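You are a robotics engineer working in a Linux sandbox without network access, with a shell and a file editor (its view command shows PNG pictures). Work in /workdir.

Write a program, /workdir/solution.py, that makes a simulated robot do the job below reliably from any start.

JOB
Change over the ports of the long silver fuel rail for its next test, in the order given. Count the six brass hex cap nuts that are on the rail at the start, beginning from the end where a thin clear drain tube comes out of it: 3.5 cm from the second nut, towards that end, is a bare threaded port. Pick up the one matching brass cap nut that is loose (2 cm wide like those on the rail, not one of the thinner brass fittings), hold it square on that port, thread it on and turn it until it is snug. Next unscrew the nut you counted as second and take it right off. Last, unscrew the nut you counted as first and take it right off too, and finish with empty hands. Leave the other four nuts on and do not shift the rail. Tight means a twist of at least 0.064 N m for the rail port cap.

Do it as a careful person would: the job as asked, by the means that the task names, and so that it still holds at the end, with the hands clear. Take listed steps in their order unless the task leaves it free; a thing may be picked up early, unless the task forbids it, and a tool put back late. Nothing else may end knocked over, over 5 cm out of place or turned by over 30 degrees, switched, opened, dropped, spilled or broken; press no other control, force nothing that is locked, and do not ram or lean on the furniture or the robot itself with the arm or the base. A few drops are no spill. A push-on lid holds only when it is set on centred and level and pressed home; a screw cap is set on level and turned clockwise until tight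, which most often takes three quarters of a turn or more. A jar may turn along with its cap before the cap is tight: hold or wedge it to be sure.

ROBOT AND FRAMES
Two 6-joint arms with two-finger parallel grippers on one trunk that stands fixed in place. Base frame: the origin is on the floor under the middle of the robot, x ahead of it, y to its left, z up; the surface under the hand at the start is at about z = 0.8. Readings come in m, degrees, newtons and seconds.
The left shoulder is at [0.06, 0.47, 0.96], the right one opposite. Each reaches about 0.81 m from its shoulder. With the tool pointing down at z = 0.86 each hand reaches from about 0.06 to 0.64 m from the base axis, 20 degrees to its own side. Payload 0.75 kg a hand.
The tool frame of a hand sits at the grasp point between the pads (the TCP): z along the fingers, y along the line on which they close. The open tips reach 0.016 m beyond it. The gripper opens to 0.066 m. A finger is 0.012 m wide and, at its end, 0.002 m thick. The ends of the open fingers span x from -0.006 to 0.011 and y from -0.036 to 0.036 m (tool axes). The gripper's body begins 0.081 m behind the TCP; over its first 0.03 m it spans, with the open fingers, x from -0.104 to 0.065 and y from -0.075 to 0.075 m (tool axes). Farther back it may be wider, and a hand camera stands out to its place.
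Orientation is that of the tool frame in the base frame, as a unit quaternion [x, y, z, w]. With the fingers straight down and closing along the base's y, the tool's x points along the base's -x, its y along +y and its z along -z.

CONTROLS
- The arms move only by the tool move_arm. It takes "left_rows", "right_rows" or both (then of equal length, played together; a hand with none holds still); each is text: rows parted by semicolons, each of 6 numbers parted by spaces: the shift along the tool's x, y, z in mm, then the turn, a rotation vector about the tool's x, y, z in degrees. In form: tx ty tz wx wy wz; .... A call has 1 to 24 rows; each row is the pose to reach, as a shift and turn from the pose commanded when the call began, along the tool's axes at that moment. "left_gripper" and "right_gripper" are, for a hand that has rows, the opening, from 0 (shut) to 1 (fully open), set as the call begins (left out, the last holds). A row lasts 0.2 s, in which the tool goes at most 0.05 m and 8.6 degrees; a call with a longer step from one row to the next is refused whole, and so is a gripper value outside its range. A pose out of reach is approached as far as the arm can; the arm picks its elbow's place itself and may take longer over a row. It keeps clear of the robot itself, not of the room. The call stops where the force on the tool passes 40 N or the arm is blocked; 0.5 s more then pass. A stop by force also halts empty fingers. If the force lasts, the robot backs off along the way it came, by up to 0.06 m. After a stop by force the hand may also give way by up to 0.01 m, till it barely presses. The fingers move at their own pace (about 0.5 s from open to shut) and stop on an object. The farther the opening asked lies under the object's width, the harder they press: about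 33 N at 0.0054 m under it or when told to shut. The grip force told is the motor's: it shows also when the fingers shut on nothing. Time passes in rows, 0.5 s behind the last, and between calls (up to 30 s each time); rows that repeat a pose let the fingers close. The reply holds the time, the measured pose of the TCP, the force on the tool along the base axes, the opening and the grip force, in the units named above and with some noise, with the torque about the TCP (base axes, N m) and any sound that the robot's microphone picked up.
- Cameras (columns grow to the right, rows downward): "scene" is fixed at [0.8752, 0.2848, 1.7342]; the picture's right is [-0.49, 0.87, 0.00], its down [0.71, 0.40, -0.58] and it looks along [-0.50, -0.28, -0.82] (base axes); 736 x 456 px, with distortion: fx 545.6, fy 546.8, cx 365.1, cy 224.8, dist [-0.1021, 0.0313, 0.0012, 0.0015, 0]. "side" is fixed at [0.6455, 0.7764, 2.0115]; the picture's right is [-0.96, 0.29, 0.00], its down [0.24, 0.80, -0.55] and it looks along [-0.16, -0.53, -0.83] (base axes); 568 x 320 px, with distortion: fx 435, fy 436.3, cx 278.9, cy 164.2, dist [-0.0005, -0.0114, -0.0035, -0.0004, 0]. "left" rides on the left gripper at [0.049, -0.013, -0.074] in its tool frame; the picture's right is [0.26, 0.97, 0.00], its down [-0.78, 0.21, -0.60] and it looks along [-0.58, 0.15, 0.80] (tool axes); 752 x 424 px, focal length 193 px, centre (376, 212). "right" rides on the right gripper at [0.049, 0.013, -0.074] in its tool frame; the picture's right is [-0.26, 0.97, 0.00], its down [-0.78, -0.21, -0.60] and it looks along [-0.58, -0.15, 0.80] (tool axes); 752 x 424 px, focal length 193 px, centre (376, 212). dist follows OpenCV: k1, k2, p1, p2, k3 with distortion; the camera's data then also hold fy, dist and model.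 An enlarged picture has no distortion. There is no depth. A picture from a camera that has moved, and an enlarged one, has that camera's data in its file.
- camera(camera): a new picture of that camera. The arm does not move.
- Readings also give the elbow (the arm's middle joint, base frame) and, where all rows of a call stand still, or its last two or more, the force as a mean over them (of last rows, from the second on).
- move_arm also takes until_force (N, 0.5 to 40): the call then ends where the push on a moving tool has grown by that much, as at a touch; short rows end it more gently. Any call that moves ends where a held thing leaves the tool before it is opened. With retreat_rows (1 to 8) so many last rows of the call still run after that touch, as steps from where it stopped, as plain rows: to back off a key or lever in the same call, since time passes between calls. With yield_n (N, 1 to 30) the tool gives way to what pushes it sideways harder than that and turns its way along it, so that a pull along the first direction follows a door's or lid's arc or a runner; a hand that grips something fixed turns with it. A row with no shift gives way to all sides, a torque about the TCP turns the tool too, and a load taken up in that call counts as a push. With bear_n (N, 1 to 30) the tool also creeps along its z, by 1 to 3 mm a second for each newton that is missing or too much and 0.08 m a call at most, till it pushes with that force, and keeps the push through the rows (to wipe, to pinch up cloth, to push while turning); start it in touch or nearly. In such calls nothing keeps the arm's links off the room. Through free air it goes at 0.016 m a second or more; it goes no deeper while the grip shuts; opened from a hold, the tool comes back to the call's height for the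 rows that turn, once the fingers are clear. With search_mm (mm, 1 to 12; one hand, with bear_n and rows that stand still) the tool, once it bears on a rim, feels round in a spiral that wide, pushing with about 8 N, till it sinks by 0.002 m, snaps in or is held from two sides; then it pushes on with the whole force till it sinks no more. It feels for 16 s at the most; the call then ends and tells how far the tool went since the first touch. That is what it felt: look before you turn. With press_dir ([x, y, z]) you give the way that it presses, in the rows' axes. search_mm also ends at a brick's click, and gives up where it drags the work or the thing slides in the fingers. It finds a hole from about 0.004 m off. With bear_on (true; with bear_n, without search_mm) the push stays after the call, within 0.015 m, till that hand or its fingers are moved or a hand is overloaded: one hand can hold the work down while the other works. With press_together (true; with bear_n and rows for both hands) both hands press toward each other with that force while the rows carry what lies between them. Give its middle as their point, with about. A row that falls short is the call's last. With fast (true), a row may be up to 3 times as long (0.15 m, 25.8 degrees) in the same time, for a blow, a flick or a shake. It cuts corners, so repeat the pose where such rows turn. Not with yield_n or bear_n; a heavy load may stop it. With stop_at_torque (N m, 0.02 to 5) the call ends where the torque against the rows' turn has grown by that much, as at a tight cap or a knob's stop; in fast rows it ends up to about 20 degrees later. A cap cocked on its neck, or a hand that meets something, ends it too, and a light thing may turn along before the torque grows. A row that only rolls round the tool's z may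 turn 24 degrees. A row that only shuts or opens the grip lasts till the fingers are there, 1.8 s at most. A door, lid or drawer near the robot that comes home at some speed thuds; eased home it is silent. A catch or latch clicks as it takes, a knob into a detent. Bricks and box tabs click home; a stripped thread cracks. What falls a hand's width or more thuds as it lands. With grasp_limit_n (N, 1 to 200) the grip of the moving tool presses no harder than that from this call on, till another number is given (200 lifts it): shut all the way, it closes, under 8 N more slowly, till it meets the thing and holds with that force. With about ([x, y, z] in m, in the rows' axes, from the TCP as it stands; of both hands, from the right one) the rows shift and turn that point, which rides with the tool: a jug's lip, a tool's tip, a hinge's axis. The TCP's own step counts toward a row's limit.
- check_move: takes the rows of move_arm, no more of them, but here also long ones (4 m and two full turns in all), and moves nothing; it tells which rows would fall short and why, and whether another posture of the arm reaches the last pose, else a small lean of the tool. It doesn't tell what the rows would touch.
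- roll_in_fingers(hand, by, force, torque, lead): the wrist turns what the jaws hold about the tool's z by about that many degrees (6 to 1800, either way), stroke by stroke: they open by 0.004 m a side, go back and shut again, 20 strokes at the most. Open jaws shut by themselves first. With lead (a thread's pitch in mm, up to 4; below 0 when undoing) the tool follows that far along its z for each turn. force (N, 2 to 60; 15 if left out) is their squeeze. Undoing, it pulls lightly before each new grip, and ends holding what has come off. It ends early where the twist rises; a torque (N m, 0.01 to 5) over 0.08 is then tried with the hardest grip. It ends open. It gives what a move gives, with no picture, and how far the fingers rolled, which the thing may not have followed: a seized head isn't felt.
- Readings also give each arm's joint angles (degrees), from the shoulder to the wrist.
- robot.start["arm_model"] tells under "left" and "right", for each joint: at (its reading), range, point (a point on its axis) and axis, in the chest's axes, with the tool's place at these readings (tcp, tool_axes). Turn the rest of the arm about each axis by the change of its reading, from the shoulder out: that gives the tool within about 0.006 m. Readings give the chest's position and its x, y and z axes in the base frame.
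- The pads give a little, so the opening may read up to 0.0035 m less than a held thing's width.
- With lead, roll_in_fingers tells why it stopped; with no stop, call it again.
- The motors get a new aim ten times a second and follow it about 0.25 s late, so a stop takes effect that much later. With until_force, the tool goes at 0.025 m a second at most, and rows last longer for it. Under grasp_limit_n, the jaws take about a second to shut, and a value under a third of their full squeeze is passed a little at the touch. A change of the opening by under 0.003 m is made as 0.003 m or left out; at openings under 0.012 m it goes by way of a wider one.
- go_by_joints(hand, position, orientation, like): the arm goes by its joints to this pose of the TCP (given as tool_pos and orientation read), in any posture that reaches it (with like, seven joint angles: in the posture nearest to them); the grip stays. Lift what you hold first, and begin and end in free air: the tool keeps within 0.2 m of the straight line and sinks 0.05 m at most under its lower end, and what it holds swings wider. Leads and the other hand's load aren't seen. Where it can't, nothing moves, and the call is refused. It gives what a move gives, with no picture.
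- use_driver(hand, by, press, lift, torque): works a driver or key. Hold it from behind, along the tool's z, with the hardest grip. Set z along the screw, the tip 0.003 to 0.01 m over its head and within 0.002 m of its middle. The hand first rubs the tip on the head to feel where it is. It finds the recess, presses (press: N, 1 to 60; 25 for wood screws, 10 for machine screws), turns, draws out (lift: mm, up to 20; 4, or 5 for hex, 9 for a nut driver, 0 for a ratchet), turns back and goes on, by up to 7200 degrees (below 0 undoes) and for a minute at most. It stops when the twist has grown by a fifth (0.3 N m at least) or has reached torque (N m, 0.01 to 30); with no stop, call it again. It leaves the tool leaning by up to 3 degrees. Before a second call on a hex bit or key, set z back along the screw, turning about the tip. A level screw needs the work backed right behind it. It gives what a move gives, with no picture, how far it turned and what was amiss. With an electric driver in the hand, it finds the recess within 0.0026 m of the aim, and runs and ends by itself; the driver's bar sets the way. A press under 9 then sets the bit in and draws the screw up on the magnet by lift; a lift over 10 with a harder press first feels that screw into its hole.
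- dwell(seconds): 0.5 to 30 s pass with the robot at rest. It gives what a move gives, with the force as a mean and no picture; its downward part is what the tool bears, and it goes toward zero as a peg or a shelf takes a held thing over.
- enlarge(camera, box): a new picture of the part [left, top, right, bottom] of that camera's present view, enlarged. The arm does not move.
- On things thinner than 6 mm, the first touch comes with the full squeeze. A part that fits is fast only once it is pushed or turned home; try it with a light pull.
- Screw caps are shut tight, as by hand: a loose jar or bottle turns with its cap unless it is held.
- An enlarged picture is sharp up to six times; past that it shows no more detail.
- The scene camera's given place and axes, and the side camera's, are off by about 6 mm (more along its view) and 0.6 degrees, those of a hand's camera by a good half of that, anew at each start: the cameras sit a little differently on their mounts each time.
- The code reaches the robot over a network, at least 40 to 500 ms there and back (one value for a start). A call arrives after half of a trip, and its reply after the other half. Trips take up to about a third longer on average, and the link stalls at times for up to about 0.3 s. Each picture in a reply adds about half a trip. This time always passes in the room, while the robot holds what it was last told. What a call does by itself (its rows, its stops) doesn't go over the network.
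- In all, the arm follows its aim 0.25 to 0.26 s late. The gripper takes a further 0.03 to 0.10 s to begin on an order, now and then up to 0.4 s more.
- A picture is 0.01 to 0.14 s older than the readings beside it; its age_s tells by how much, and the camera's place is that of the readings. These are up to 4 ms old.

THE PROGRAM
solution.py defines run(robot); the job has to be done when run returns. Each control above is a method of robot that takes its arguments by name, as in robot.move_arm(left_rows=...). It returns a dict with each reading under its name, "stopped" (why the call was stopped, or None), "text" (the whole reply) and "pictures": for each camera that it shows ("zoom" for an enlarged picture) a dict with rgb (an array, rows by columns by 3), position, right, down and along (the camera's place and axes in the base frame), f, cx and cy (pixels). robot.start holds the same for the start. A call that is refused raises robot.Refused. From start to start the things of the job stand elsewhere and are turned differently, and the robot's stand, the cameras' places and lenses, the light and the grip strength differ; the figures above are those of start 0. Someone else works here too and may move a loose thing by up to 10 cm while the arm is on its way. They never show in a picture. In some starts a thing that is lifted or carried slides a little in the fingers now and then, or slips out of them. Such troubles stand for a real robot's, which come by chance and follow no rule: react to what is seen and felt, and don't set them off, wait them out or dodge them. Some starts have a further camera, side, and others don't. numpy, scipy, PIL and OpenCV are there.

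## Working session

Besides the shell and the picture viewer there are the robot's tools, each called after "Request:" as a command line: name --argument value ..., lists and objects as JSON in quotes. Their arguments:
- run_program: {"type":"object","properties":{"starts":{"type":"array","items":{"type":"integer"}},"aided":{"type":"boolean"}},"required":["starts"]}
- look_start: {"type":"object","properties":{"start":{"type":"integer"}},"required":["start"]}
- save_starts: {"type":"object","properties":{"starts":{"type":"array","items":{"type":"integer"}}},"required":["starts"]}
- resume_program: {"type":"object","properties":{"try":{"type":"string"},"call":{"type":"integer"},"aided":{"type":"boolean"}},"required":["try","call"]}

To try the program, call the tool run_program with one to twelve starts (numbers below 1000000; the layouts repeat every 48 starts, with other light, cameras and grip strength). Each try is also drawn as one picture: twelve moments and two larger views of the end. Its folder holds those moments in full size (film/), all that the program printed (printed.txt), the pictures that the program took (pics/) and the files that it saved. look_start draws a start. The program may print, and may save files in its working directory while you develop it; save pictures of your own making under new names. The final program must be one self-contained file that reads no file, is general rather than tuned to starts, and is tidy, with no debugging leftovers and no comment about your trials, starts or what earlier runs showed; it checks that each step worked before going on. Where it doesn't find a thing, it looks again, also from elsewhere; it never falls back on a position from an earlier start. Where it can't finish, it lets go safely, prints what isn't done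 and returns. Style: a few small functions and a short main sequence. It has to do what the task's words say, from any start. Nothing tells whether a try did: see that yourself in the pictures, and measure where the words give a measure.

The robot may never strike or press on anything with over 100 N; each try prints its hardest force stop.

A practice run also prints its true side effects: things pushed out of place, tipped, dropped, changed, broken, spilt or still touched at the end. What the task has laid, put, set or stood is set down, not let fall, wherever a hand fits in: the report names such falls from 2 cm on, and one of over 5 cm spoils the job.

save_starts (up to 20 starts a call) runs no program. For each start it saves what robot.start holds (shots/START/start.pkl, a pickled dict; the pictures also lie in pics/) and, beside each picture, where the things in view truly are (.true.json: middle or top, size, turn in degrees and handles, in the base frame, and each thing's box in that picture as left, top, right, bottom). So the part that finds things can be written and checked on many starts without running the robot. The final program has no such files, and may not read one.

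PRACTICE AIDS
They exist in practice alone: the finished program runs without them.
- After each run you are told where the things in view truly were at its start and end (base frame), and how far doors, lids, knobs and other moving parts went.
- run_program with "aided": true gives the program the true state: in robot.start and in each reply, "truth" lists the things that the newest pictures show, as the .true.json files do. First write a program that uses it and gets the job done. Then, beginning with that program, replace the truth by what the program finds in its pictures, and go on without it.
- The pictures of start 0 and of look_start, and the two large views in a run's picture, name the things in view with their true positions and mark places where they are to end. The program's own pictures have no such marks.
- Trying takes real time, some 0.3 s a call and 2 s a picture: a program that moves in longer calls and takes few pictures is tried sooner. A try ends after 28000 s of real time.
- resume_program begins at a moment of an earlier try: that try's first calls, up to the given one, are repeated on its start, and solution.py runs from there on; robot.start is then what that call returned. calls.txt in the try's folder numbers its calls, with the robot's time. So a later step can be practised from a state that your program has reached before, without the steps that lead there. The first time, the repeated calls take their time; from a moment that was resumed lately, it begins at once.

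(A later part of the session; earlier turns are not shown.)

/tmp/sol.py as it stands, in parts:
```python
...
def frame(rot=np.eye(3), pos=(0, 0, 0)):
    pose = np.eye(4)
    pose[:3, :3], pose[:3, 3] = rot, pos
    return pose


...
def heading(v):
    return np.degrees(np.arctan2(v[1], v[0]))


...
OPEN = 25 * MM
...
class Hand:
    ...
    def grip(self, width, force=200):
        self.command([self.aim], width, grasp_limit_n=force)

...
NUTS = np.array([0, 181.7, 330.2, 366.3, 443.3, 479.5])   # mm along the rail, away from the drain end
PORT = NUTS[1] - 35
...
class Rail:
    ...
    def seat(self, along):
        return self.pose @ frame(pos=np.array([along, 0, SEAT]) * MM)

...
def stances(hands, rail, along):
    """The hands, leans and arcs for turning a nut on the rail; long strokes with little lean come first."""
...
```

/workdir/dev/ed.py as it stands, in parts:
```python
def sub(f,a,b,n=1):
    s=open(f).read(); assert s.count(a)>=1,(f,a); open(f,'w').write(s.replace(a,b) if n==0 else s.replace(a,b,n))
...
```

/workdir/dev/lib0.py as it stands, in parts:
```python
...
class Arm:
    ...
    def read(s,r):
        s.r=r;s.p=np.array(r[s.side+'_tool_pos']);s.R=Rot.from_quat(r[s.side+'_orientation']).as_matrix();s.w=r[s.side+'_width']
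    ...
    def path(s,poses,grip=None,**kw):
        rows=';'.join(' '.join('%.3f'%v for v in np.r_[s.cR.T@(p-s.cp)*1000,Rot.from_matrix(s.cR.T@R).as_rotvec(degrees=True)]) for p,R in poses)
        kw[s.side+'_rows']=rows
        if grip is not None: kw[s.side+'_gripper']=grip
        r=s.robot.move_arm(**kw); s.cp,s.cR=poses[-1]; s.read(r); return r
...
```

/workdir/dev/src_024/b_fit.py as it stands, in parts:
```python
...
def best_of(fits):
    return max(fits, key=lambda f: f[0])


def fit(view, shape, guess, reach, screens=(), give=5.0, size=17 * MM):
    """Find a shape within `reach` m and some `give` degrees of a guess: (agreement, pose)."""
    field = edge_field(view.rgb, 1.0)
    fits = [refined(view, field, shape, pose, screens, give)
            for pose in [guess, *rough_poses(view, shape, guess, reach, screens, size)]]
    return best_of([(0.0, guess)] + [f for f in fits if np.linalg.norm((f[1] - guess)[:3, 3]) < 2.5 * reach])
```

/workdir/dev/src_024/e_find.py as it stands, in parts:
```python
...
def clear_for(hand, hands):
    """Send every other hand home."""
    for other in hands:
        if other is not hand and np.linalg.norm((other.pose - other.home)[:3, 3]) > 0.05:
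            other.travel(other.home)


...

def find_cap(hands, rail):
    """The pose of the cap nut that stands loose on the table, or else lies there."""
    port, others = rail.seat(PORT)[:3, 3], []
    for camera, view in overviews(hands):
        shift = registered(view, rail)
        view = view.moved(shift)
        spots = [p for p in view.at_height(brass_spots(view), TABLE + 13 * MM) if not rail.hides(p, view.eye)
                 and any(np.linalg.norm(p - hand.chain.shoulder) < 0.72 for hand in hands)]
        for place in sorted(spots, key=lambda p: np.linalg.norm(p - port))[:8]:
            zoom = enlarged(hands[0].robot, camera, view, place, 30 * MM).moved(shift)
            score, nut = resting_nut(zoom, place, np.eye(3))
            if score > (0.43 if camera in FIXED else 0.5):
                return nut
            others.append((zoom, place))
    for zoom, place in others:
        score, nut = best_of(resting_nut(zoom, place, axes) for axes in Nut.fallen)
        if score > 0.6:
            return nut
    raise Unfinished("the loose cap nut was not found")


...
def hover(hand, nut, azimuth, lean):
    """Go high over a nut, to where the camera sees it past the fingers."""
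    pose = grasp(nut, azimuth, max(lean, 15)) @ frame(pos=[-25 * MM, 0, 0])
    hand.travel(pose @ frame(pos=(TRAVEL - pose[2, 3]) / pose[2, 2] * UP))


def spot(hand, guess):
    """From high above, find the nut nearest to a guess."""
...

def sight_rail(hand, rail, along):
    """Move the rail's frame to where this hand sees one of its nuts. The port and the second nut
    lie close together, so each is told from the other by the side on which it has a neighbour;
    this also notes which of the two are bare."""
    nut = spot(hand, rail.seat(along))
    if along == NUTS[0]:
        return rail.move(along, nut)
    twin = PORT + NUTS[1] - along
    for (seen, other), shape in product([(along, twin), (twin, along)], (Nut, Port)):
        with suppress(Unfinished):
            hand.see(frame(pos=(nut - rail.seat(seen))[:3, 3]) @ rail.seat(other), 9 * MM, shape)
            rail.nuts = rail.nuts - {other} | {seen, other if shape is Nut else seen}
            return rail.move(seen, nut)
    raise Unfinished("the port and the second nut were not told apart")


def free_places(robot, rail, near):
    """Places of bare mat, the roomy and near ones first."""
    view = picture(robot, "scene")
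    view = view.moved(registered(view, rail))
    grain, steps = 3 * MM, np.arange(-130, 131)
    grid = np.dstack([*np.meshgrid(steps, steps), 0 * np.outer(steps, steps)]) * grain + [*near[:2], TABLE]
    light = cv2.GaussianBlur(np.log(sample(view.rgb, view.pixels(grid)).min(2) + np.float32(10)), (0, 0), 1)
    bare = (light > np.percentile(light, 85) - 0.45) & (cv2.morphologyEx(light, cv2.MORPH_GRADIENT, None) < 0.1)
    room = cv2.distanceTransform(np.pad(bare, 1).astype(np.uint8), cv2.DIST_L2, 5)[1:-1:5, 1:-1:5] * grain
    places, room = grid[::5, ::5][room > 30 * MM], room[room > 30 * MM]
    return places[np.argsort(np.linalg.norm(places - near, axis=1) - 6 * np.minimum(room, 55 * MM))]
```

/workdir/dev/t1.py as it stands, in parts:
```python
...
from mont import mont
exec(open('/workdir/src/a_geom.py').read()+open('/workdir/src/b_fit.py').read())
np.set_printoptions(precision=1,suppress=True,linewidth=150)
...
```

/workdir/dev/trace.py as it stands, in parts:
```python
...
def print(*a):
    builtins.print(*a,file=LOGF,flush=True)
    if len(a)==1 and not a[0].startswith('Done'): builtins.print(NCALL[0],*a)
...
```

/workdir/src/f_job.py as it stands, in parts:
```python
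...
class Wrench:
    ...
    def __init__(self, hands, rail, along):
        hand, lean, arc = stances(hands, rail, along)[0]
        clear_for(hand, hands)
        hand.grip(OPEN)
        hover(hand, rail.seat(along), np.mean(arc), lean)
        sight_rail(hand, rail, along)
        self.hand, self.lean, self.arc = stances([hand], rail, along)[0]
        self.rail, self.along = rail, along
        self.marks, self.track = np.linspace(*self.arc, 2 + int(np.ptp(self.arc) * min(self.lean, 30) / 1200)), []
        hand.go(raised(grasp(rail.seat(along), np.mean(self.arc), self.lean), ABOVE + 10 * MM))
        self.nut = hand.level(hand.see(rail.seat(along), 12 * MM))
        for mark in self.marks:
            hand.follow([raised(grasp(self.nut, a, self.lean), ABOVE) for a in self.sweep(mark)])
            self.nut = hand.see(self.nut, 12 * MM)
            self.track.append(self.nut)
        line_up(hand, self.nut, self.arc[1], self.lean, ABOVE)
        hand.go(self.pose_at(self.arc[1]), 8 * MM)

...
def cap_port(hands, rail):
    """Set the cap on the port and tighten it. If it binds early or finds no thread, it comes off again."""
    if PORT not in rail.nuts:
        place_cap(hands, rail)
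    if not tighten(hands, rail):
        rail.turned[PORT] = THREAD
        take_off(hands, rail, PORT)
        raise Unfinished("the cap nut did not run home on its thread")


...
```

```bash
cd /workdir; cp -r src dev/src_026; python3 - <<'E'
import sys; sys.path.insert(0,'dev')
from ed import *
sub('src/b_fit.py',"""    return best_of([(0.0, guess)] + [f for f in fits if np.linalg.norm((f[1] - guess)[:3, 3]) < 2.5 * reach])
""","""    farthest = 2.3 * reach + 0.03 * np.linalg.norm(guess[:3, 3] - view.eye)
    return best_of([(0.0, guess)] + [f for f in fits if np.linalg.norm((f[1] - guess)[:3, 3]) < farthest])
""")
sub('src/e_find.py','''def find_cap(hands, rail):
    """The pose of the cap nut that stands loose on the table, or else lies there."""
''','''def glimpse_cap(hands, rail):
    """From afar, the pose of the cap nut that stands loose on the table, or else lies there."""
''')
sub('src/e_find.py','''def sight_rail(hand, rail, along):''','''def find_cap(hands, rail):
    """The pose of the loose cap nut, as the nearest hand sees it from above."""
    cap = glimpse_cap(hands, rail)
    hand = min(hands, key=lambda h: np.linalg.norm(cap[:3, 3] - h.chain.shoulder))
    out = (cap[:3, 3] - hand.chain.shoulder)[:2]
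    clear_for(hand, hands)
    hover(hand, frame(pos=cap[:3, 3]), heading(out), np.interp(np.linalg.norm(out), [0.55, 0.72], [15, 35]))
    return spot(hand, cap)


def sight_rail(hand, rail, along):''')
sub('src/e_find.py','''def free_places(''','''def survey(hands, rail, along):
    """Let the hand best placed for a nut on the rail sight it from above; returns that hand."""
    hand, lean, arc = stances(hands, rail, along)[0]
    clear_for(hand, hands)
    hand.grip(OPEN)
    hover(hand, rail.seat(along), np.mean(arc), lean)
    sight_rail(hand, rail, along)
    return hand


def free_places(''')
sub('src/f_job.py','''        hand, lean, arc = stances(hands, rail, along)[0]
        clear_for(hand, hands)
        hand.grip(OPEN)
        hover(hand, rail.seat(along), np.mean(arc), lean)
        sight_rail(hand, rail, along)
''','''        hand = survey(hands, rail, along)
''')
sub('src/f_job.py','''    if PORT not in rail.nuts:
        place_cap''','''    survey(hands, rail, NUTS[1])
    if PORT not in rail.nuts:
        place_cap''')
E
sh dev/build.sh
```

```text
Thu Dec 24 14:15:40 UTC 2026
```

Request:
run_program --starts '[124,105,106,107,108,109,110,111,112,114,115,116]'

```text
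start 124: the program ran to its end; ended at 584 s after 487 calls; force stops 0; side effects: none; picture: runs/027_start124/film.png
truly, at the start (base frame, m): fuel rail assembly middle [0.498, -0.061, 0.844], turned 0.0 degrees; rail port cap middle [0.35, -0.1, 0.811], turned -90.0 degrees; holder drain tube middle [0.521, -0.094, 0.845]; rail port cap middle [0.581, -0.179, 0.879], turned 0.0 degrees; rail port cap middle [0.581, -0.215, 0.879], turned 0.0 degrees; rail port cap middle [0.58, -0.03, 0.879], turned 0.0 degrees; rail port cap middle [0.582, -0.292, 0.879], turned 0.0 degrees; rail port cap middle [0.582, -0.328, 0.879], turned 0.0 degrees; rail port cap middle [0.579, 0.151, 0.879], turned 0.0 degrees
truly, at the end (base frame, m): fuel rail assembly middle [0.498, -0.061, 0.844], turned 0.0 degrees; rail port cap middle [0.582, -0.328, 0.879], turned 0.0 degrees; rail port cap middle [0.582, -0.292, 0.879], turned 0.0 degrees; rail port cap middle [0.43, 0.193, 0.811], turned -36.0 degrees; socket latch button middle [0.65, -0.615, 0.883], slid to -0.0 (shut 0.0, open 0.004); rail port cap middle [0.581, -0.215, 0.879], turned 0.0 degrees; rail port cap middle [0.581, -0.179, 0.879], turned 0.0 degrees; clip jaw lever middle [0.685, 0.44, 0.804], turned to -0.0 degrees (shut 0.0, open 26.0); crocodile clip middle [0.685, 0.427, 0.804], turned -90.0 degrees; clip jaw lever middle [0.72, 0.446, 0.804], turned to -0.0 degrees (shut 0.0, open 26.0); crocodile clip middle [0.726, 0.437, 0.804], turned -90.0 degrees; two-clip lead middle [0.704, 0.327, 0.802]; rail port cap middle [0.407, 0.086, 0.811], turned -4.0 degrees
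truly, parts that move: clip jaw lever turns from 0 (shut) to 26 (open) degrees: -0 at the start, -0 to -0 on the way, -0 at the end; clip jaw lever turns from 0 (shut) to 26 (open) degrees: -0 at the start, -0 to -0 on the way, -0 at the end; socket latch button slides from 0 (shut) to 4 (open) mm: -0 at the start, -0 to -0 on the way, -0 at the end; test key slides from 0 (shut) to 2 (open) mm: -0 at the start, -0 to -0 on the way, -0 at the end; clip jaw lever turns from 0 (shut) to 26 (open) degrees: -0 at the start, -0 to -0 on the way, -0 at the end
237 The cap nut came tight after 747 degrees.
REAL 1037 s

start 105: the program ran to its end; ended at 632 s after 345 calls; force stops 0; side effects: none; picture: runs/027_start105/film.png
truly, at the start (base frame, m): fuel rail assembly middle [0.548, 0.139, 0.844], turned -180.0 degrees; rail port cap middle [0.464, 0.256, 0.879], turned -180.0 degrees; rail port cap middle [0.464, 0.292, 0.879], turned -180.0 degrees; rail port cap middle [0.466, 0.108, 0.879], turned -180.0 degrees; rail port cap middle [0.463, 0.369, 0.879], turned -180.0 degrees; rail port cap middle [0.468, -0.074, 0.879], turned -180.0 degrees; rail port cap middle [0.35, 0.05, 0.811], turned -90.0 degrees; rail port cap middle [0.462, 0.405, 0.879], turned -180.0 degrees; rail drain tube middle [0.303, -0.188, 0.816]; holder drain tube middle [0.525, 0.172, 0.845]; two-clip lead housing middle [0.701, 0.366, 0.808], turned -179.0 degrees
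truly, at the end (base frame, m): fuel rail assembly middle [0.548, 0.139, 0.844], turned -180.0 degrees; rail port cap middle [0.462, 0.405, 0.879], turned -180.0 degrees; rail port cap middle [0.463, 0.369, 0.879], turned -180.0 degrees; rail port cap middle [0.464, 0.292, 0.879], turned -180.0 degrees; rail port cap middle [0.464, 0.256, 0.879], turned -180.0 degrees; socket latch button middle [0.65, -0.465, 0.883], slid to -0.0 (shut 0.0, open 0.004); rail drain tube middle [0.304, -0.188, 0.816]; test key middle [0.658, -0.589, 0.863], slid to -0.0 (shut 0.0, open 0.002); holder drain tube middle [0.525, 0.172, 0.845]; ohm key middle [0.707, -0.618, 0.863], slid to -0.0 (shut 0.0, open 0.002); crocodile clip middle [0.685, 0.577, 0.804], turned -90.0 degrees; clip jaw lever middle [0.685, 0.59, 0.804], turned to -0.0 degrees (shut 0.0, open 26.0); two-clip lead middle [0.705, 0.477, 0.802]; rail port cap middle [0.376, 0.106, 0.811], turned -135.0 degrees; two-clip lead middle [0.711, 0.475, 0.803]; two-clip lead housing middle [0.701, 0.366, 0.808], turned -179.0 degrees
truly, parts that move: clip jaw lever turns from 0 (shut) to 26 (open) degrees: -0 at the start, -0 to -0 on the way, -0 at the end; socket latch button slides from 0 (shut) to 4 (open) mm: -0 at the start, -0 to -0 on the way, -0 at the end; test key slides from 0 (shut) to 2 (open) mm: -0 at the start, -0 to -0 on the way, -0 at the end; ohm key slides from 0 (shut) to 2 (open) mm: -0 at the start, -0 to -0 on the way, -0 at the end
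147 The cap nut came tight after 735 degrees.
REAL 1646 s

start 106: the program ran to its end; ended at 680 s after 458 calls; force stops 0; side effects: none; picture: runs/027_start106/film.png
truly, at the start (base frame, m): fuel rail assembly middle [0.466, -0.085, 0.844], turned 2.0 degrees; rail port cap middle [0.556, -0.235, 0.879], turned 2.0 degrees; rail port cap middle [0.554, -0.199, 0.879], turned 2.0 degrees; rail port cap middle [0.56, -0.312, 0.879], turned 2.0 degrees; holder drain tube middle [0.49, -0.117, 0.845]; rail port cap middle [0.561, -0.348, 0.879], turned 2.0 degrees; rail port cap middle [0.3, -0.15, 0.811], turned -90.0 degrees; rail port cap middle [0.547, -0.051, 0.879], turned 2.0 degrees; rail port cap middle [0.538, 0.13, 0.879], turned 2.0 degrees; drilled centring ring middle [0.689, -0.245, 0.807], turned -90.0 degrees; large centring ring middle [0.683, -0.132, 0.807], turned -90.0 degrees; small centring ring middle [0.684, -0.029, 0.807], turned -90.0 degrees
truly, at the end (base frame, m): fuel rail assembly middle [0.466, -0.085, 0.844], turned 2.0 degrees; rail port cap middle [0.561, -0.348, 0.879], turned 2.0 degrees; rail port cap middle [0.56, -0.312, 0.879], turned 2.0 degrees; rail port cap middle [0.556, -0.235, 0.879], turned 2.0 degrees; rail port cap middle [0.429, 0.203, 0.811], turned 26.0 degrees; socket latch button middle [0.6, -0.665, 0.883], slid to -0.0 (shut 0.0, open 0.004); rail port cap middle [0.554, -0.199, 0.879], turned 2.0 degrees; crocodile clip middle [0.635, 0.377, 0.804], turned -90.0 degrees; crocodile clip middle [0.676, 0.387, 0.804], turned -90.0 degrees; A15 big round plug middle [0.694, 0.364, 0.809], turned 5.0 degrees; holder drain tube middle [0.49, -0.117, 0.845]; wiring loom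 middle [0.701, 0.605, 0.818], turned -90.0 degrees; two-clip lead middle [0.655, 0.277, 0.802]; rail port cap middle [0.406, 0.106, 0.811], turned 33.0 degrees; two-clip lead middle [0.661, 0.275, 0.803]; A14 big round plug middle [0.72, 0.361, 0.809], turned -1.0 degrees
truly, parts that move: clip jaw lever turns from 0 (shut) to 26 (open) degrees: -0 at the start, -0 to -0 on the way, -0 at the end; clip jaw lever turns from 0 (shut) to 26 (open) degrees: -0 at the start, -0 to -0 on the way, -0 at the end; socket latch button slides from 0 (shut) to 4 (open) mm: -0 at the start, -0 to -0 on the way, -0 at the end; test key slides from 0 (shut) to 2 (open) mm: -0 at the start, -0 to -0 on the way, -0 at the end; clip jaw lever turns from 0 (shut) to 26 (open) degrees: -0 at the start, -0 to -0 on the way, -0 at the end
218 The cap nut came tight after 738 degrees.
REAL 1174 s

start 107: the program ran to its end; ended at 421 s after 319 calls; force stops 0; side effects: none; picture: runs/027_start107/film.png
truly, at the start (base frame, m): fuel rail assembly middle [0.479, 0.127, 0.844], turned 177.0 degrees; rail port cap middle [0.402, 0.284, 0.879], turned 177.0 degrees; rail port cap middle [0.401, 0.248, 0.879], turned 177.0 degrees; rail port cap middle [0.389, -0.082, 0.879], turned 177.0 degrees; rail port cap middle [0.405, 0.361, 0.879], turned 177.0 degrees; rail port cap middle [0.406, 0.397, 0.879], turned 177.0 degrees; holder drain tube middle [0.458, 0.161, 0.845]; rail port cap middle [0.396, 0.1, 0.879], turned 177.0 degrees; rail drain tube middle [0.213, -0.176, 0.841]; rail port cap middle [0.3, 0.05, 0.811], turned -90.0 degrees; two-clip lead housing middle [0.651, 0.366, 0.808], turned -179.0 degrees; A15 lead housing middle [0.688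, 0.372, 0.808], turned -180.0 degrees; small centring ring middle [0.684, 0.171, 0.807], turned -90.0 degrees; two-clip lead middle [0.655, 0.477, 0.802]; two-clip lead middle [0.661, 0.475, 0.803]; A14 lead housing middle [0.727, 0.374, 0.808], turned 172.0 degrees
truly, at the end (base frame, m): fuel rail assembly middle [0.479, 0.127, 0.844], turned 177.0 degrees; rail port cap middle [0.406, 0.397, 0.879], turned 177.0 degrees; rail port cap middle [0.405, 0.361, 0.879], turned 177.0 degrees; rail port cap middle [0.402, 0.284, 0.879], turned 177.0 degrees; rail port cap middle [0.401, 0.248, 0.879], turned 177.0 degrees; socket latch button middle [0.6, -0.465, 0.883], slid to -0.0 (shut 0.0, open 0.004); test key middle [0.608, -0.589, 0.863], slid to -0.0 (shut 0.0, open 0.002); rail drain tube middle [0.213, -0.176, 0.841]; ohm key middle [0.657, -0.618, 0.863], slid to -0.0 (shut 0.0, open 0.002); holder drain tube middle [0.458, 0.161, 0.845]; crocodile clip middle [0.635, 0.577, 0.804], turned -90.0 degrees; two-clip lead middle [0.655, 0.477, 0.802]; clip jaw lever middle [0.635, 0.59, 0.804], turned to -0.0 degrees (shut 0.0, open 26.0); two-clip lead middle [0.661, 0.475, 0.803]; two-clip lead housing middle [0.651, 0.366, 0.808], turned -179.0 degrees; rail port cap middle [0.479, -0.169, 0.811], turned -145.0 degrees
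truly, parts that move: clip jaw lever turns from 0 (shut) to 26 (open) degrees: -0 at the start, -0 to -0 on the way, -0 at the end; clip jaw lever turns from 0 (shut) to 26 (open) degrees: -0 at the start, -0 to -0 on the way, -0 at the end; socket latch button slides from 0 (shut) to 4 (open) mm: -0 at the start, -0 to -0 on the way, -0 at the end; test key slides from 0 (shut) to 2 (open) mm: -0 at the start, -0 to -0 on the way, -0 at the end; power key slides from 0 (shut) to 2 (open) mm: -0 at the start, -0 to -0 on the way, -0 at the end; ohm key slides from 0 (shut) to 2 (open) mm: -0 at the start, -0 to -0 on the way, -0 at the end; clip jaw lever turns from 0 (shut) to 26 (open) degrees: -0 at the start, -0 to -0 on the way, -0 at the end
142 The cap nut came tight after 735 degrees.
REAL 1167 s

start 108: the program ran to its end; ended at 539 s after 376 calls; force stops 0; side effects: none; picture: runs/027_start108/film.png
truly, at the start (base frame, m): fuel rail assembly middle [0.514, 0.074, 0.844], turned 177.0 degrees; rail port cap middle [0.423, -0.134, 0.879], turned 177.0 degrees; rail port cap middle [0.437, 0.196, 0.879], turned 177.0 degrees; rail port cap middle [0.43, 0.047, 0.879], turned 177.0 degrees; rail port cap middle [0.438, 0.232, 0.879], turned 177.0 degrees; rail drain tube middle [0.246, -0.225, 0.838]; holder drain tube middle [0.493, 0.108, 0.845]; rail port cap middle [0.441, 0.309, 0.879], turned 177.0 degrees; rail port cap middle [0.35, 0.0, 0.811], turned -90.0 degrees; rail port cap middle [0.443, 0.345, 0.879], turned 177.0 degrees
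truly, at the end (base frame, m): fuel rail assembly middle [0.514, 0.074, 0.844], turned 177.0 degrees; rail port cap middle [0.443, 0.345, 0.879], turned 177.0 degrees; rail port cap middle [0.441, 0.309, 0.879], turned 177.0 degrees; rail port cap middle [0.438, 0.232, 0.879], turned 177.0 degrees; rail port cap middle [0.437, 0.196, 0.879], turned 177.0 degrees; rail drain tube middle [0.246, -0.225, 0.837]; socket latch button middle [0.65, -0.515, 0.883], slid to -0.0 (shut 0.0, open 0.004); test key middle [0.658, -0.639, 0.863], slid to -0.0 (shut 0.0, open 0.002); rail port cap middle [0.545, -0.192, 0.811], turned -149.0 degrees; crocodile clip middle [0.685, 0.527, 0.804], turned -90.0 degrees; power key middle [0.658, -0.694, 0.863], slid to -0.0 (shut 0.0, open 0.002); clip jaw lever middle [0.685, 0.54, 0.804], turned to -0.0 degrees (shut 0.0, open 26.0); two-clip lead middle [0.705, 0.427, 0.802]; holder drain tube middle [0.493, 0.108, 0.845]; two-clip lead middle [0.711, 0.425, 0.803]; clip jaw lever middle [0.72, 0.546, 0.804], turned to -0.0 degrees (shut 0.0, open 26.0)
truly, parts that move: clip jaw lever turns from 0 (shut) to 26 (open) degrees: -0 at the start, -0 to -0 on the way, -0 at the end; clip jaw lever turns from 0 (shut) to 26 (open) degrees: -0 at the start, -0 to -0 on the way, -0 at the end; socket latch button slides from 0 (shut) to 4 (open) mm: -0 at the start, -0 to -0 on the way, -0 at the end; test key slides from 0 (shut) to 2 (open) mm: -0 at the start, -0 to -0 on the way, -0 at the end; clip jaw lever turns from 0 (shut) to 26 (open) degrees: -0 at the start, -0 to -0 on the way, -0 at the end; power key slides from 0 (shut) to 2 (open) mm: -0 at the start, -0 to -0 on the way, -0 at the end; ohm key slides from 0 (shut)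 to 2 (open) mm: -0 at the start, -0 to -0 on the way, -0 at the end
181 The cap nut came tight after 721 degrees.
REAL 1382 s

start 109: the program ran to its end; ended at 463 s after 329 calls; force stops 0; side effects: none; picture: runs/027_start109/film.png
truly, at the start (base frame, m): fuel rail assembly middle [0.568, 0.134, 0.844], turned 178.0 degrees; rail port cap middle [0.48, -0.076, 0.879], turned 178.0 degrees; rail port cap middle [0.485, 0.106, 0.879], turned 178.0 degrees; rail port cap middle [0.489, 0.254, 0.879], turned 178.0 degrees; rail port cap middle [0.4, 0.0, 0.811], turned -90.0 degrees; rail drain tube middle [0.314, -0.176, 0.797]; rail port cap middle [0.49, 0.291, 0.879], turned 178.0 degrees; holder drain tube middle [0.546, 0.167, 0.845]; rail port cap middle [0.492, 0.368, 0.879], turned 178.0 degrees; rail port cap middle [0.493, 0.404, 0.879], turned 178.0 degrees
truly, at the end (base frame, m): fuel rail assembly middle [0.568, 0.134, 0.844], turned 178.0 degrees; rail port cap middle [0.493, 0.404, 0.879], turned 178.0 degrees; rail port cap middle [0.492, 0.368, 0.879], turned 178.0 degrees; rail port cap middle [0.49, 0.291, 0.879], turned 178.0 degrees; rail port cap middle [0.489, 0.254, 0.879], turned 178.0 degrees; rail port cap middle [0.619, 0.358, 0.811], turned 143.0 degrees; socket latch button middle [0.7, -0.515, 0.883], slid to -0.0 (shut 0.0, open 0.004); rail drain tube middle [0.314, -0.176, 0.797]; holder drain tube middle [0.546, 0.167, 0.845]; test key middle [0.708, -0.639, 0.863], slid to -0.0 (shut 0.0, open 0.002); rail port cap middle [0.57, -0.151, 0.811], turned -113.0 degrees
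truly, parts that move: socket latch button slides from 0 (shut) to 4 (open) mm: -0 at the start, -0 to -0 on the way, -0 at the end; test key slides from 0 (shut) to 2 (open) mm: -0 at the start, -0 to -0 on the way, -0 at the end; clip jaw lever turns from 0 (shut) to 26 (open) degrees: -0 at the start, -0 to -0 on the way, -0 at the end
144 The cap nut came tight after 742 degrees.
REAL 805 s

start 110: the program ran to its end; ended at 528 s after 441 calls; force stops 0; side effects: none; picture: runs/027_start110/film.png
truly, at the start (base frame, m): fuel rail assembly middle [0.462, -0.011, 0.844], turned -3.0 degrees; rail port cap middle [0.3, -0.15, 0.811], turned -90.0 degrees; rail port cap middle [0.552, 0.198, 0.879], turned -3.0 degrees; rail port cap middle [0.545, 0.016, 0.879], turned -3.0 degrees; holder drain tube middle [0.483, -0.045, 0.845]; rail port cap middle [0.54, -0.132, 0.879], turned -3.0 degrees; rail port cap middle [0.539, -0.169, 0.879], turned -3.0 degrees; rail port cap middle [0.536, -0.245, 0.879], turned -3.0 degrees; rail port cap middle [0.535, -0.282, 0.879], turned -3.0 degrees; two-clip lead housing middle [0.651, 0.166, 0.808], turned -179.0 degrees; two-clip lead middle [0.655, 0.277, 0.802]; two-clip lead middle [0.661, 0.275, 0.803]; A15 lead housing middle [0.688, 0.172, 0.808], turned -180.0 degrees
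truly, at the end (base frame, m): fuel rail assembly middle [0.462, -0.011, 0.844], turned -3.0 degrees; rail port cap middle [0.535, -0.282, 0.879], turned -3.0 degrees; rail port cap middle [0.433, 0.255, 0.811], turned 30.0 degrees; rail port cap middle [0.536, -0.245, 0.879], turned -3.0 degrees; socket latch button middle [0.6, -0.665, 0.883], slid to -0.0 (shut 0.0, open 0.004); clip jaw lever middle [0.635, 0.39, 0.804], turned to -0.0 degrees (shut 0.0, open 26.0); crocodile clip middle [0.635, 0.377, 0.804], turned -90.0 degrees; rail port cap middle [0.366, 0.15, 0.811], turned 3.0 degrees; rail port cap middle [0.539, -0.169, 0.879], turned -3.0 degrees; clip jaw lever middle [0.67, 0.396, 0.804], turned to -0.0 degrees (shut 0.0, open 26.0); crocodile clip middle [0.676, 0.387, 0.804], turned -90.0 degrees; rail port cap middle [0.54, -0.132, 0.879], turned -3.0 degrees; A15 big round plug middle [0.694, 0.364, 0.809], turned 5.0 degrees; wiring loom middle [0.701, 0.605, 0.818], turned -90.0 degrees; two-clip lead middle [0.655, 0.277, 0.802]; two-clip lead middle [0.661, 0.275, 0.803]
truly, parts that move: clip jaw lever turns from 0 (shut) to 26 (open) degrees: -0 at the start, -0 to -0 on the way, -0 at the end; clip jaw lever turns from 0 (shut) to 26 (open) degrees: -0 at the start, -0 to -0 on the way, -0 at the end; socket latch button slides from 0 (shut) to 4 (open) mm: -0 at the start, -0 to -0 on the way, -0 at the end; test key slides from 0 (shut) to 2 (open) mm: -0 at the start, -0 to -0 on the way, -0 at the end; clip jaw lever turns from 0 (shut) to 26 (open) degrees: -0 at the start, -0 to -0 on the way, -0 at the end
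204 The cap nut came tight after 722 degrees.
REAL 999 s

start 111: the program ran to its end; ended at 543 s after 310 calls; force stops 0; side effects: none; picture: runs/027_start111/film.png
truly, at the start (base frame, m): fuel rail assembly middle [0.45, 0.045, 0.844], turned -179.0 degrees; rail port cap middle [0.364, 0.161, 0.879], turned -179.0 degrees; rail port cap middle [0.363, 0.197, 0.879], turned -179.0 degrees; rail port cap middle [0.374, -0.169, 0.879], turned -179.0 degrees; rail port cap middle [0.369, 0.012, 0.879], turned -179.0 degrees; rail port cap middle [0.361, 0.274, 0.879], turned -179.0 degrees; holder drain tube middle [0.427, 0.077, 0.845]; rail port cap middle [0.359, 0.31, 0.879], turned -179.0 degrees; rail port cap middle [0.3, 0.0, 0.811], turned -90.0 degrees; rail drain tube middle [0.205, -0.282, 0.841]; small centring ring middle [0.684, 0.121, 0.807], turned -90.0 degrees; large centring ring middle [0.683, 0.018, 0.807], turned -90.0 degrees; two-clip lead housing middle [0.651, 0.316, 0.808], turned -179.0 degrees
truly, at the end (base frame, m): fuel rail assembly middle [0.45, 0.045, 0.844], turned -179.0 degrees; rail port cap middle [0.359, 0.31, 0.879], turned -179.0 degrees; rail port cap middle [0.361, 0.274, 0.879], turned -179.0 degrees; socket latch button middle [0.6, -0.515, 0.883], slid to -0.0 (shut 0.0, open 0.004); rail drain tube middle [0.205, -0.282, 0.841]; rail port cap middle [0.363, 0.197, 0.879], turned -179.0 degrees; rail port cap middle [0.364, 0.161, 0.879], turned -179.0 degrees; test key middle [0.608, -0.639, 0.863], slid to -0.0 (shut 0.0, open 0.002); crocodile clip middle [0.635, 0.527, 0.804], turned -90.0 degrees; rail port cap middle [0.489, 0.206, 0.811], turned -118.0 degrees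; rail port cap middle [0.497, -0.196, 0.811], turned -151.0 degrees; power key middle [0.608, -0.694, 0.863], slid to -0.0 (shut 0.0, open 0.002); two-clip lead middle [0.655, 0.427, 0.802]; two-clip lead middle [0.661, 0.425, 0.803]; two-clip lead housing middle [0.651, 0.316, 0.808], turned -179.0 degrees; A15 big round plug middle [0.694, 0.514, 0.809], turned 5.0 degrees
truly, parts that move: clip jaw lever turns from 0 (shut) to 26 (open) degrees: -0 at the start, -0 to -0 on the way, -0 at the end; clip jaw lever turns from 0 (shut) to 26 (open) degrees: -0 at the start, -0 to -0 on the way, -0 at the end; socket latch button slides from 0 (shut) to 4 (open) mm: -0 at the start, -0 to -0 on the way, -0 at the end; test key slides from 0 (shut) to 2 (open) mm: -0 at the start, -0 to -0 on the way, -0 at the end; power key slides from 0 (shut) to 2 (open) mm: -0 at the start, -0 to -0 on the way, -0 at the end
138 The cap nut came tight after 735 degrees.
REAL 1353 s

start 112: the program ran to its end; ended at 498 s after 417 calls; force stops 0; side effects: none; picture: runs/027_start112/film.png
truly, at the start (base frame, m): fuel rail assembly middle [0.473, -0.191, 0.844], turned -1.0 degrees; rail port cap middle [0.556, 0.02, 0.879], turned -1.0 degrees; rail port cap middle [0.3, -0.25, 0.811], turned -90.0 degrees; holder drain tube middle [0.495, -0.224, 0.845]; rail port cap middle [0.555, -0.161, 0.879], turned -1.0 degrees; rail port cap middle [0.555, -0.31, 0.879], turned -1.0 degrees; rail port cap middle [0.555, -0.346, 0.879], turned -1.0 degrees; rail port cap middle [0.555, -0.423, 0.879], turned -1.0 degrees; two-clip lead housing middle [0.651, 0.066, 0.808], turned -179.0 degrees; rail port cap middle [0.555, -0.459, 0.879], turned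 -1.0 degrees
truly, at the end (base frame, m): fuel rail assembly middle [0.473, -0.191, 0.844], turned -1.0 degrees; rail port cap middle [0.555, -0.459, 0.879], turned -1.0 degrees; rail port cap middle [0.555, -0.423, 0.879], turned -1.0 degrees; rail port cap middle [0.555, -0.346, 0.879], turned -1.0 degrees; rail port cap middle [0.555, -0.31, 0.879], turned -1.0 degrees; holder drain tube middle [0.495, -0.224, 0.845]; wiring loom middle [0.701, 0.505, 0.818], turned -90.0 degrees; crocodile clip middle [0.635, 0.277, 0.804], turned -90.0 degrees; socket latch button middle [0.6, -0.765, 0.883], slid to -0.0 (shut 0.0, open 0.004); rail port cap middle [0.556, -0.127, 0.879], turned -85.0 degrees; clip jaw lever middle [0.67, 0.296, 0.804], turned to -0.0 degrees (shut 0.0, open 26.0); drilled centring ring middle [0.689, -0.345, 0.807], turned -90.0 degrees; rail port cap middle [0.446, 0.111, 0.811], turned 54.0 degrees; crocodile clip middle [0.676, 0.287, 0.804], turned -90.0 degrees
truly, parts that move: clip jaw lever turns from 0 (shut) to 26 (open) degrees: -0 at the start, -0 to -0 on the way, -0 at the end; socket latch button slides from 0 (shut) to 4 (open) mm: -0 at the start, -0 to -0 on the way, -0 at the end
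178 The cap nut came tight after 736 degrees.
REAL 914 s

start 114: the program ran to its end; ended at 528 s after 408 calls; force stops 0; side effects: none; picture: runs/027_start114/film.png
truly, at the start (base frame, m): fuel rail assembly middle [0.564, 0.065, 0.844], turned -178.0 degrees; rail port cap middle [0.491, -0.15, 0.879], turned -178.0 degrees; rail port cap middle [0.4, -0.05, 0.811], turned -90.0 degrees; rail port cap middle [0.483, 0.031, 0.879], turned -178.0 degrees; rail drain tube middle [0.329, -0.263, 0.806]; rail port cap middle [0.476, 0.18, 0.879], turned -178.0 degrees; holder drain tube middle [0.54, 0.097, 0.845]; rail port cap middle [0.475, 0.216, 0.879], turned -178.0 degrees; rail port cap middle [0.47, 0.329, 0.879], turned -178.0 degrees
truly, at the end (base frame, m): fuel rail assembly middle [0.564, 0.065, 0.844], turned -178.0 degrees; rail port cap middle [0.47, 0.329, 0.879], turned -178.0 degrees; rail port cap middle [0.472, 0.293, 0.879], turned -178.0 degrees; rail drain tube middle [0.329, -0.263, 0.806]; rail port cap middle [0.475, 0.216, 0.879], turned -178.0 degrees; rail port cap middle [0.477, 0.18, 0.879], turned -178.0 degrees; rail port cap middle [0.565, -0.265, 0.811], turned -157.0 degrees; socket latch button middle [0.7, -0.565, 0.883], slid to -0.0 (shut 0.0, open 0.004); rail port cap middle [0.601, 0.225, 0.811], turned -170.0 degrees
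truly, parts that move: socket latch button slides from 0 (shut) to 4 (open) mm: -0 at the start, -0 to -0 on the way, -0 at the end; clip jaw lever turns from 0 (shut) to 26 (open) degrees: -0 at the start, -0 to -0 on the way, -0 at the end
181 The cap nut came tight after 721 degrees.
REAL 934 s

start 115: the program ran to its end; ended at 579 s after 473 calls; force stops 0; side effects: none; picture: runs/027_start115/film.png
truly, at the start (base frame, m): fuel rail assembly middle [0.523, -0.013, 0.844], turned -4.0 degrees; rail port cap middle [0.35, -0.1, 0.811], turned -90.0 degrees; holder drain tube middle [0.543, -0.047, 0.845]; rail port cap middle [0.598, -0.136, 0.879], turned -4.0 degrees; rail port cap middle [0.596, -0.172, 0.879], turned -4.0 degrees; rail port cap middle [0.618, 0.193, 0.879], turned -4.0 degrees; rail port cap middle [0.591, -0.249, 0.879], turned -4.0 degrees; rail port cap middle [0.607, 0.012, 0.879], turned -4.0 degrees; rail port cap middle [0.589, -0.285, 0.879], turned -4.0 degrees
truly, at the end (base frame, m): fuel rail assembly middle [0.523, -0.013, 0.844], turned -4.0 degrees; rail port cap middle [0.46, -0.294, 0.811], turned 31.0 degrees; rail port cap middle [0.589, -0.285, 0.879], turned -4.0 degrees; rail port cap middle [0.591, -0.249, 0.879], turned -4.0 degrees; socket latch button middle [0.65, -0.615, 0.883], slid to -0.0 (shut 0.0, open 0.004); rail port cap middle [0.48, 0.194, 0.811], turned -32.0 degrees; clip jaw lever middle [0.685, 0.44, 0.804], turned to -0.0 degrees (shut 0.0, open 26.0); crocodile clip middle [0.685, 0.427, 0.804], turned -90.0 degrees; rail port cap middle [0.596, -0.172, 0.879], turned -4.0 degrees; clip jaw lever middle [0.72, 0.446, 0.804], turned to -0.0 degrees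 (shut 0.0, open 26.0); crocodile clip middle [0.726, 0.437, 0.804], turned -90.0 degrees; rail port cap middle [0.598, -0.136, 0.879], turned -4.0 degrees; two-clip lead middle [0.705, 0.327, 0.802]; test key middle [0.658, -0.739, 0.863], slid to -0.0 (shut 0.0, open 0.002)
truly, parts that move: clip jaw lever turns from 0 (shut) to 26 (open) degrees: -0 at the start, -0 to -0 on the way, -0 at the end; clip jaw lever turns from 0 (shut) to 26 (open) degrees: -0 at the start, -0 to -0 on the way, -0 at the end; socket latch button slides from 0 (shut) to 4 (open) mm: -0 at the start, -0 to -0 on the way, -0 at the end; test key slides from 0 (shut) to 2 (open) mm: -0 at the start, -0 to -0 on the way, -0 at the end; clip jaw lever turns from 0 (shut) to 26 (open) degrees: -0 at the start, -0 to -0 on the way, -0 at the end
204 The cap nut came tight after 736 degrees.
REAL 1074 s

start 116: the program ran to its end; ended at 493 s after 327 calls; force stops 0; side effects: none; picture: runs/027_start116/film.png
truly, at the start (base frame, m): fuel rail assembly middle [0.503, 0.125, 0.844], turned 180.0 degrees; rail port cap middle [0.421, 0.094, 0.879], turned 180.0 degrees; rail port cap middle [0.422, -0.087, 0.879], turned 180.0 degrees; rail drain tube middle [0.25, -0.189, 0.837]; rail port cap middle [0.42, 0.243, 0.879], turned 180.0 degrees; rail port cap middle [0.35, -0.05, 0.811], turned -90.0 degrees; rail port cap middle [0.42, 0.279, 0.879], turned 180.0 degrees; holder drain tube middle [0.48, 0.158, 0.845]; rail port cap middle [0.419, 0.356, 0.879], turned 180.0 degrees; rail port cap middle [0.419, 0.392, 0.879], turned 180.0 degrees
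truly, at the end (base frame, m): fuel rail assembly middle [0.503, 0.125, 0.844], turned 180.0 degrees; rail port cap middle [0.419, 0.392, 0.879], turned 180.0 degrees; rail port cap middle [0.419, 0.356, 0.879], turned 180.0 degrees; rail port cap middle [0.42, 0.279, 0.879], turned 180.0 degrees; rail port cap middle [0.42, 0.243, 0.879], turned 180.0 degrees; socket latch button middle [0.65, -0.565, 0.883], slid to -0.0 (shut 0.0, open 0.004); rail drain tube middle [0.25, -0.189, 0.837]; holder drain tube middle [0.48, 0.158, 0.845]; rail port cap middle [0.513, -0.172, 0.811], turned -150.0 degrees; crocodile clip middle [0.685, 0.477, 0.804], turned -90.0 degrees; clip jaw lever middle [0.685, 0.49, 0.804], turned to -0.0 degrees (shut 0.0, open 26.0); two-clip lead middle [0.705, 0.377, 0.802]; clip jaw lever middle [0.72, 0.496, 0.804], turned to -0.0 degrees (shut 0.0, open 26.0); two-clip lead middle [0.711, 0.375, 0.803]; crocodile clip middle [0.726, 0.487, 0.804], turned -90.0 degrees; rail port cap middle [0.421, 0.06, 0.879], turned -107.0 degrees
truly, parts that move: clip jaw lever turns from 0 (shut) to 26 (open) degrees: -0 at the start, -0 to -0 on the way, -0 at the end; clip jaw lever turns from 0 (shut) to 26 (open) degrees: -0 at the start, -0 to -0 on the way, -0 at the end; socket latch button slides from 0 (shut) to 4 (open) mm: -0 at the start, -0 to -0 on the way, -0 at the end; test key slides from 0 (shut) to 2 (open) mm: -0 at the start, -0 to -0 on the way, -0 at the end; power key slides from 0 (shut) to 2 (open) mm: -0 at the start, -0 to -0 on the way, -0 at the end; clip jaw lever turns from 0 (shut) to 26 (open) degrees: -0 at the start, -0 to -0 on the way, -0 at the end
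139 The cap nut came tight after 735 degrees.
REAL 1260 s
```

```bash
cd /workdir; cat > dev/brief.py <<'E'
import re,glob,sys,numpy as np
vec=lambda s:np.array([float(x) for x in s.split()])
for f in sorted(glob.glob('runs/%s_*/log.txt'%sys.argv[1])):
    L=open(f).read().split('\n');its=[];sec='';F=0;qs=[];slide=0;w=0;prev=None;turns=[];last=None;picks=0;stops=0
    for l in L:
        if l.startswith('>>'):
            sec=l.split()[1]
            if sec=='ease_on': its.append(0)
            picks+=sec=='pick_up'
        m=re.search(r'F \[(.*?)\].* w ([\d.]+)',l)
        if m:
            F=max(F,np.linalg.norm(eval(m[1])));w=float(m[2]);stops+='stopped' in l
            if w>22: prev=None
        if 'fit Port' in l and sec=='ease_on': its[-1]+=1
        m=re.search(r'fit Nut ([\d.]+).*tool \[(.*?)\]',l)
        if m and sec!='spot':
            qs.append(float(m[1]));t=vec(m[2])
            if w<22 and np.linalg.norm(t)<40:
                if prev is not None: slide=max(slide,np.linalg.norm(t-prev))
                prev=t
        if l.startswith('TURN'): last=l.split()[1]
        if l.startswith('Done: ') and 'empty' not in l: turns.append(last)
    print(f[5:-8],'picks',picks,'seat',its,'F %.0f'%F,'stops',stops,'qmin',min(qs or [0]),'slide %.1f'%slide,*turns)
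E
python3 dev/brief.py 026; python3 dev/brief.py 027
```

```text
026_start100 picks 1 seat [8] F 33 stops 0 qmin 0.59 slide 2.6 -738 836 833
026_start101 picks 1 seat [7] F 30 stops 0 qmin 0.67 slide 0.3 -735 726 772
026_start102 picks 1 seat [25] F 35 stops 0 qmin 0.64 slide 3.9 -758 751 820
026_start103 picks 1 seat [10] F 31 stops 0 qmin 0.53 slide 2.6 -735 721 834
026_start104 picks 1 seat [10] F 36 stops 0 qmin 0.59 slide 0.3 -719 767 813
026_start113 picks 1 seat [13] F 33 stops 0 qmin 0.64 slide 1.9 -733 761 732
026_start123 picks 1 seat [18] F 30 stops 0 qmin 0.7 slide 0.3 -720 772 814
026_start124 picks 0 seat [] F 25 stops 0 qmin 0 slide 0.0
026_start96 picks 1 seat [10] F 34 stops 0 qmin 0.58 slide 1.4 -735 768 824
026_start97 picks 1 seat [7] F 33 stops 0 qmin 0.61 slide 3.4 -736 835 838
026_start98 picks 1 seat [8] F 30 stops 0 qmin 0.62 slide 6.1 -720 724 744
026_start99 picks 1 seat [13] F 35 stops 0 qmin 0.61 slide 1.0 -735 820 827
027_start105 picks 1 seat [8] F 34 stops 0 qmin 0.65 slide 0.8 -735 838 833
027_start106 picks 1 seat [16] F 39 stops 0 qmin 0.56 slide 3.6 -738 778 806
027_start107 picks 1 seat [10] F 30 stops 0 qmin 0.6 slide 2.6 -735 829 837
027_start108 picks 1 seat [8] F 31 stops 0 qmin 0.56 slide 3.1 -721 832 833
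027_start109 picks 1 seat [11] F 28 stops 0 qmin 0.66 slide 2.5 -742 722 828
027_start110 picks 1 seat [10] F 31 stops 0 qmin 0.6 slide 1.3 -722 775 817
027_start111 picks 1 seat [7] F 31 stops 0 qmin 0.59 slide 0.4 -735 822 824
027_start112 picks 1 seat [7] F 32 stops 0 qmin 0.68 slide 1.5 -736 794 775
027_start114 picks 1 seat [7] F 35 stops 0 qmin 0.57 slide 3.0 -721 743 820
027_start115 picks 1 seat [9] F 37 stops 0 qmin 0.55 slide 1.7 -736 759 741
027_start116 picks 1 seat [7] F 34 stops 0 qmin 0.56 slide 1.5 -735 834 830
027_start124 picks 1 seat [18] F 34 stops 0 qmin 0.67 slide 0.4 -747 764 724
```

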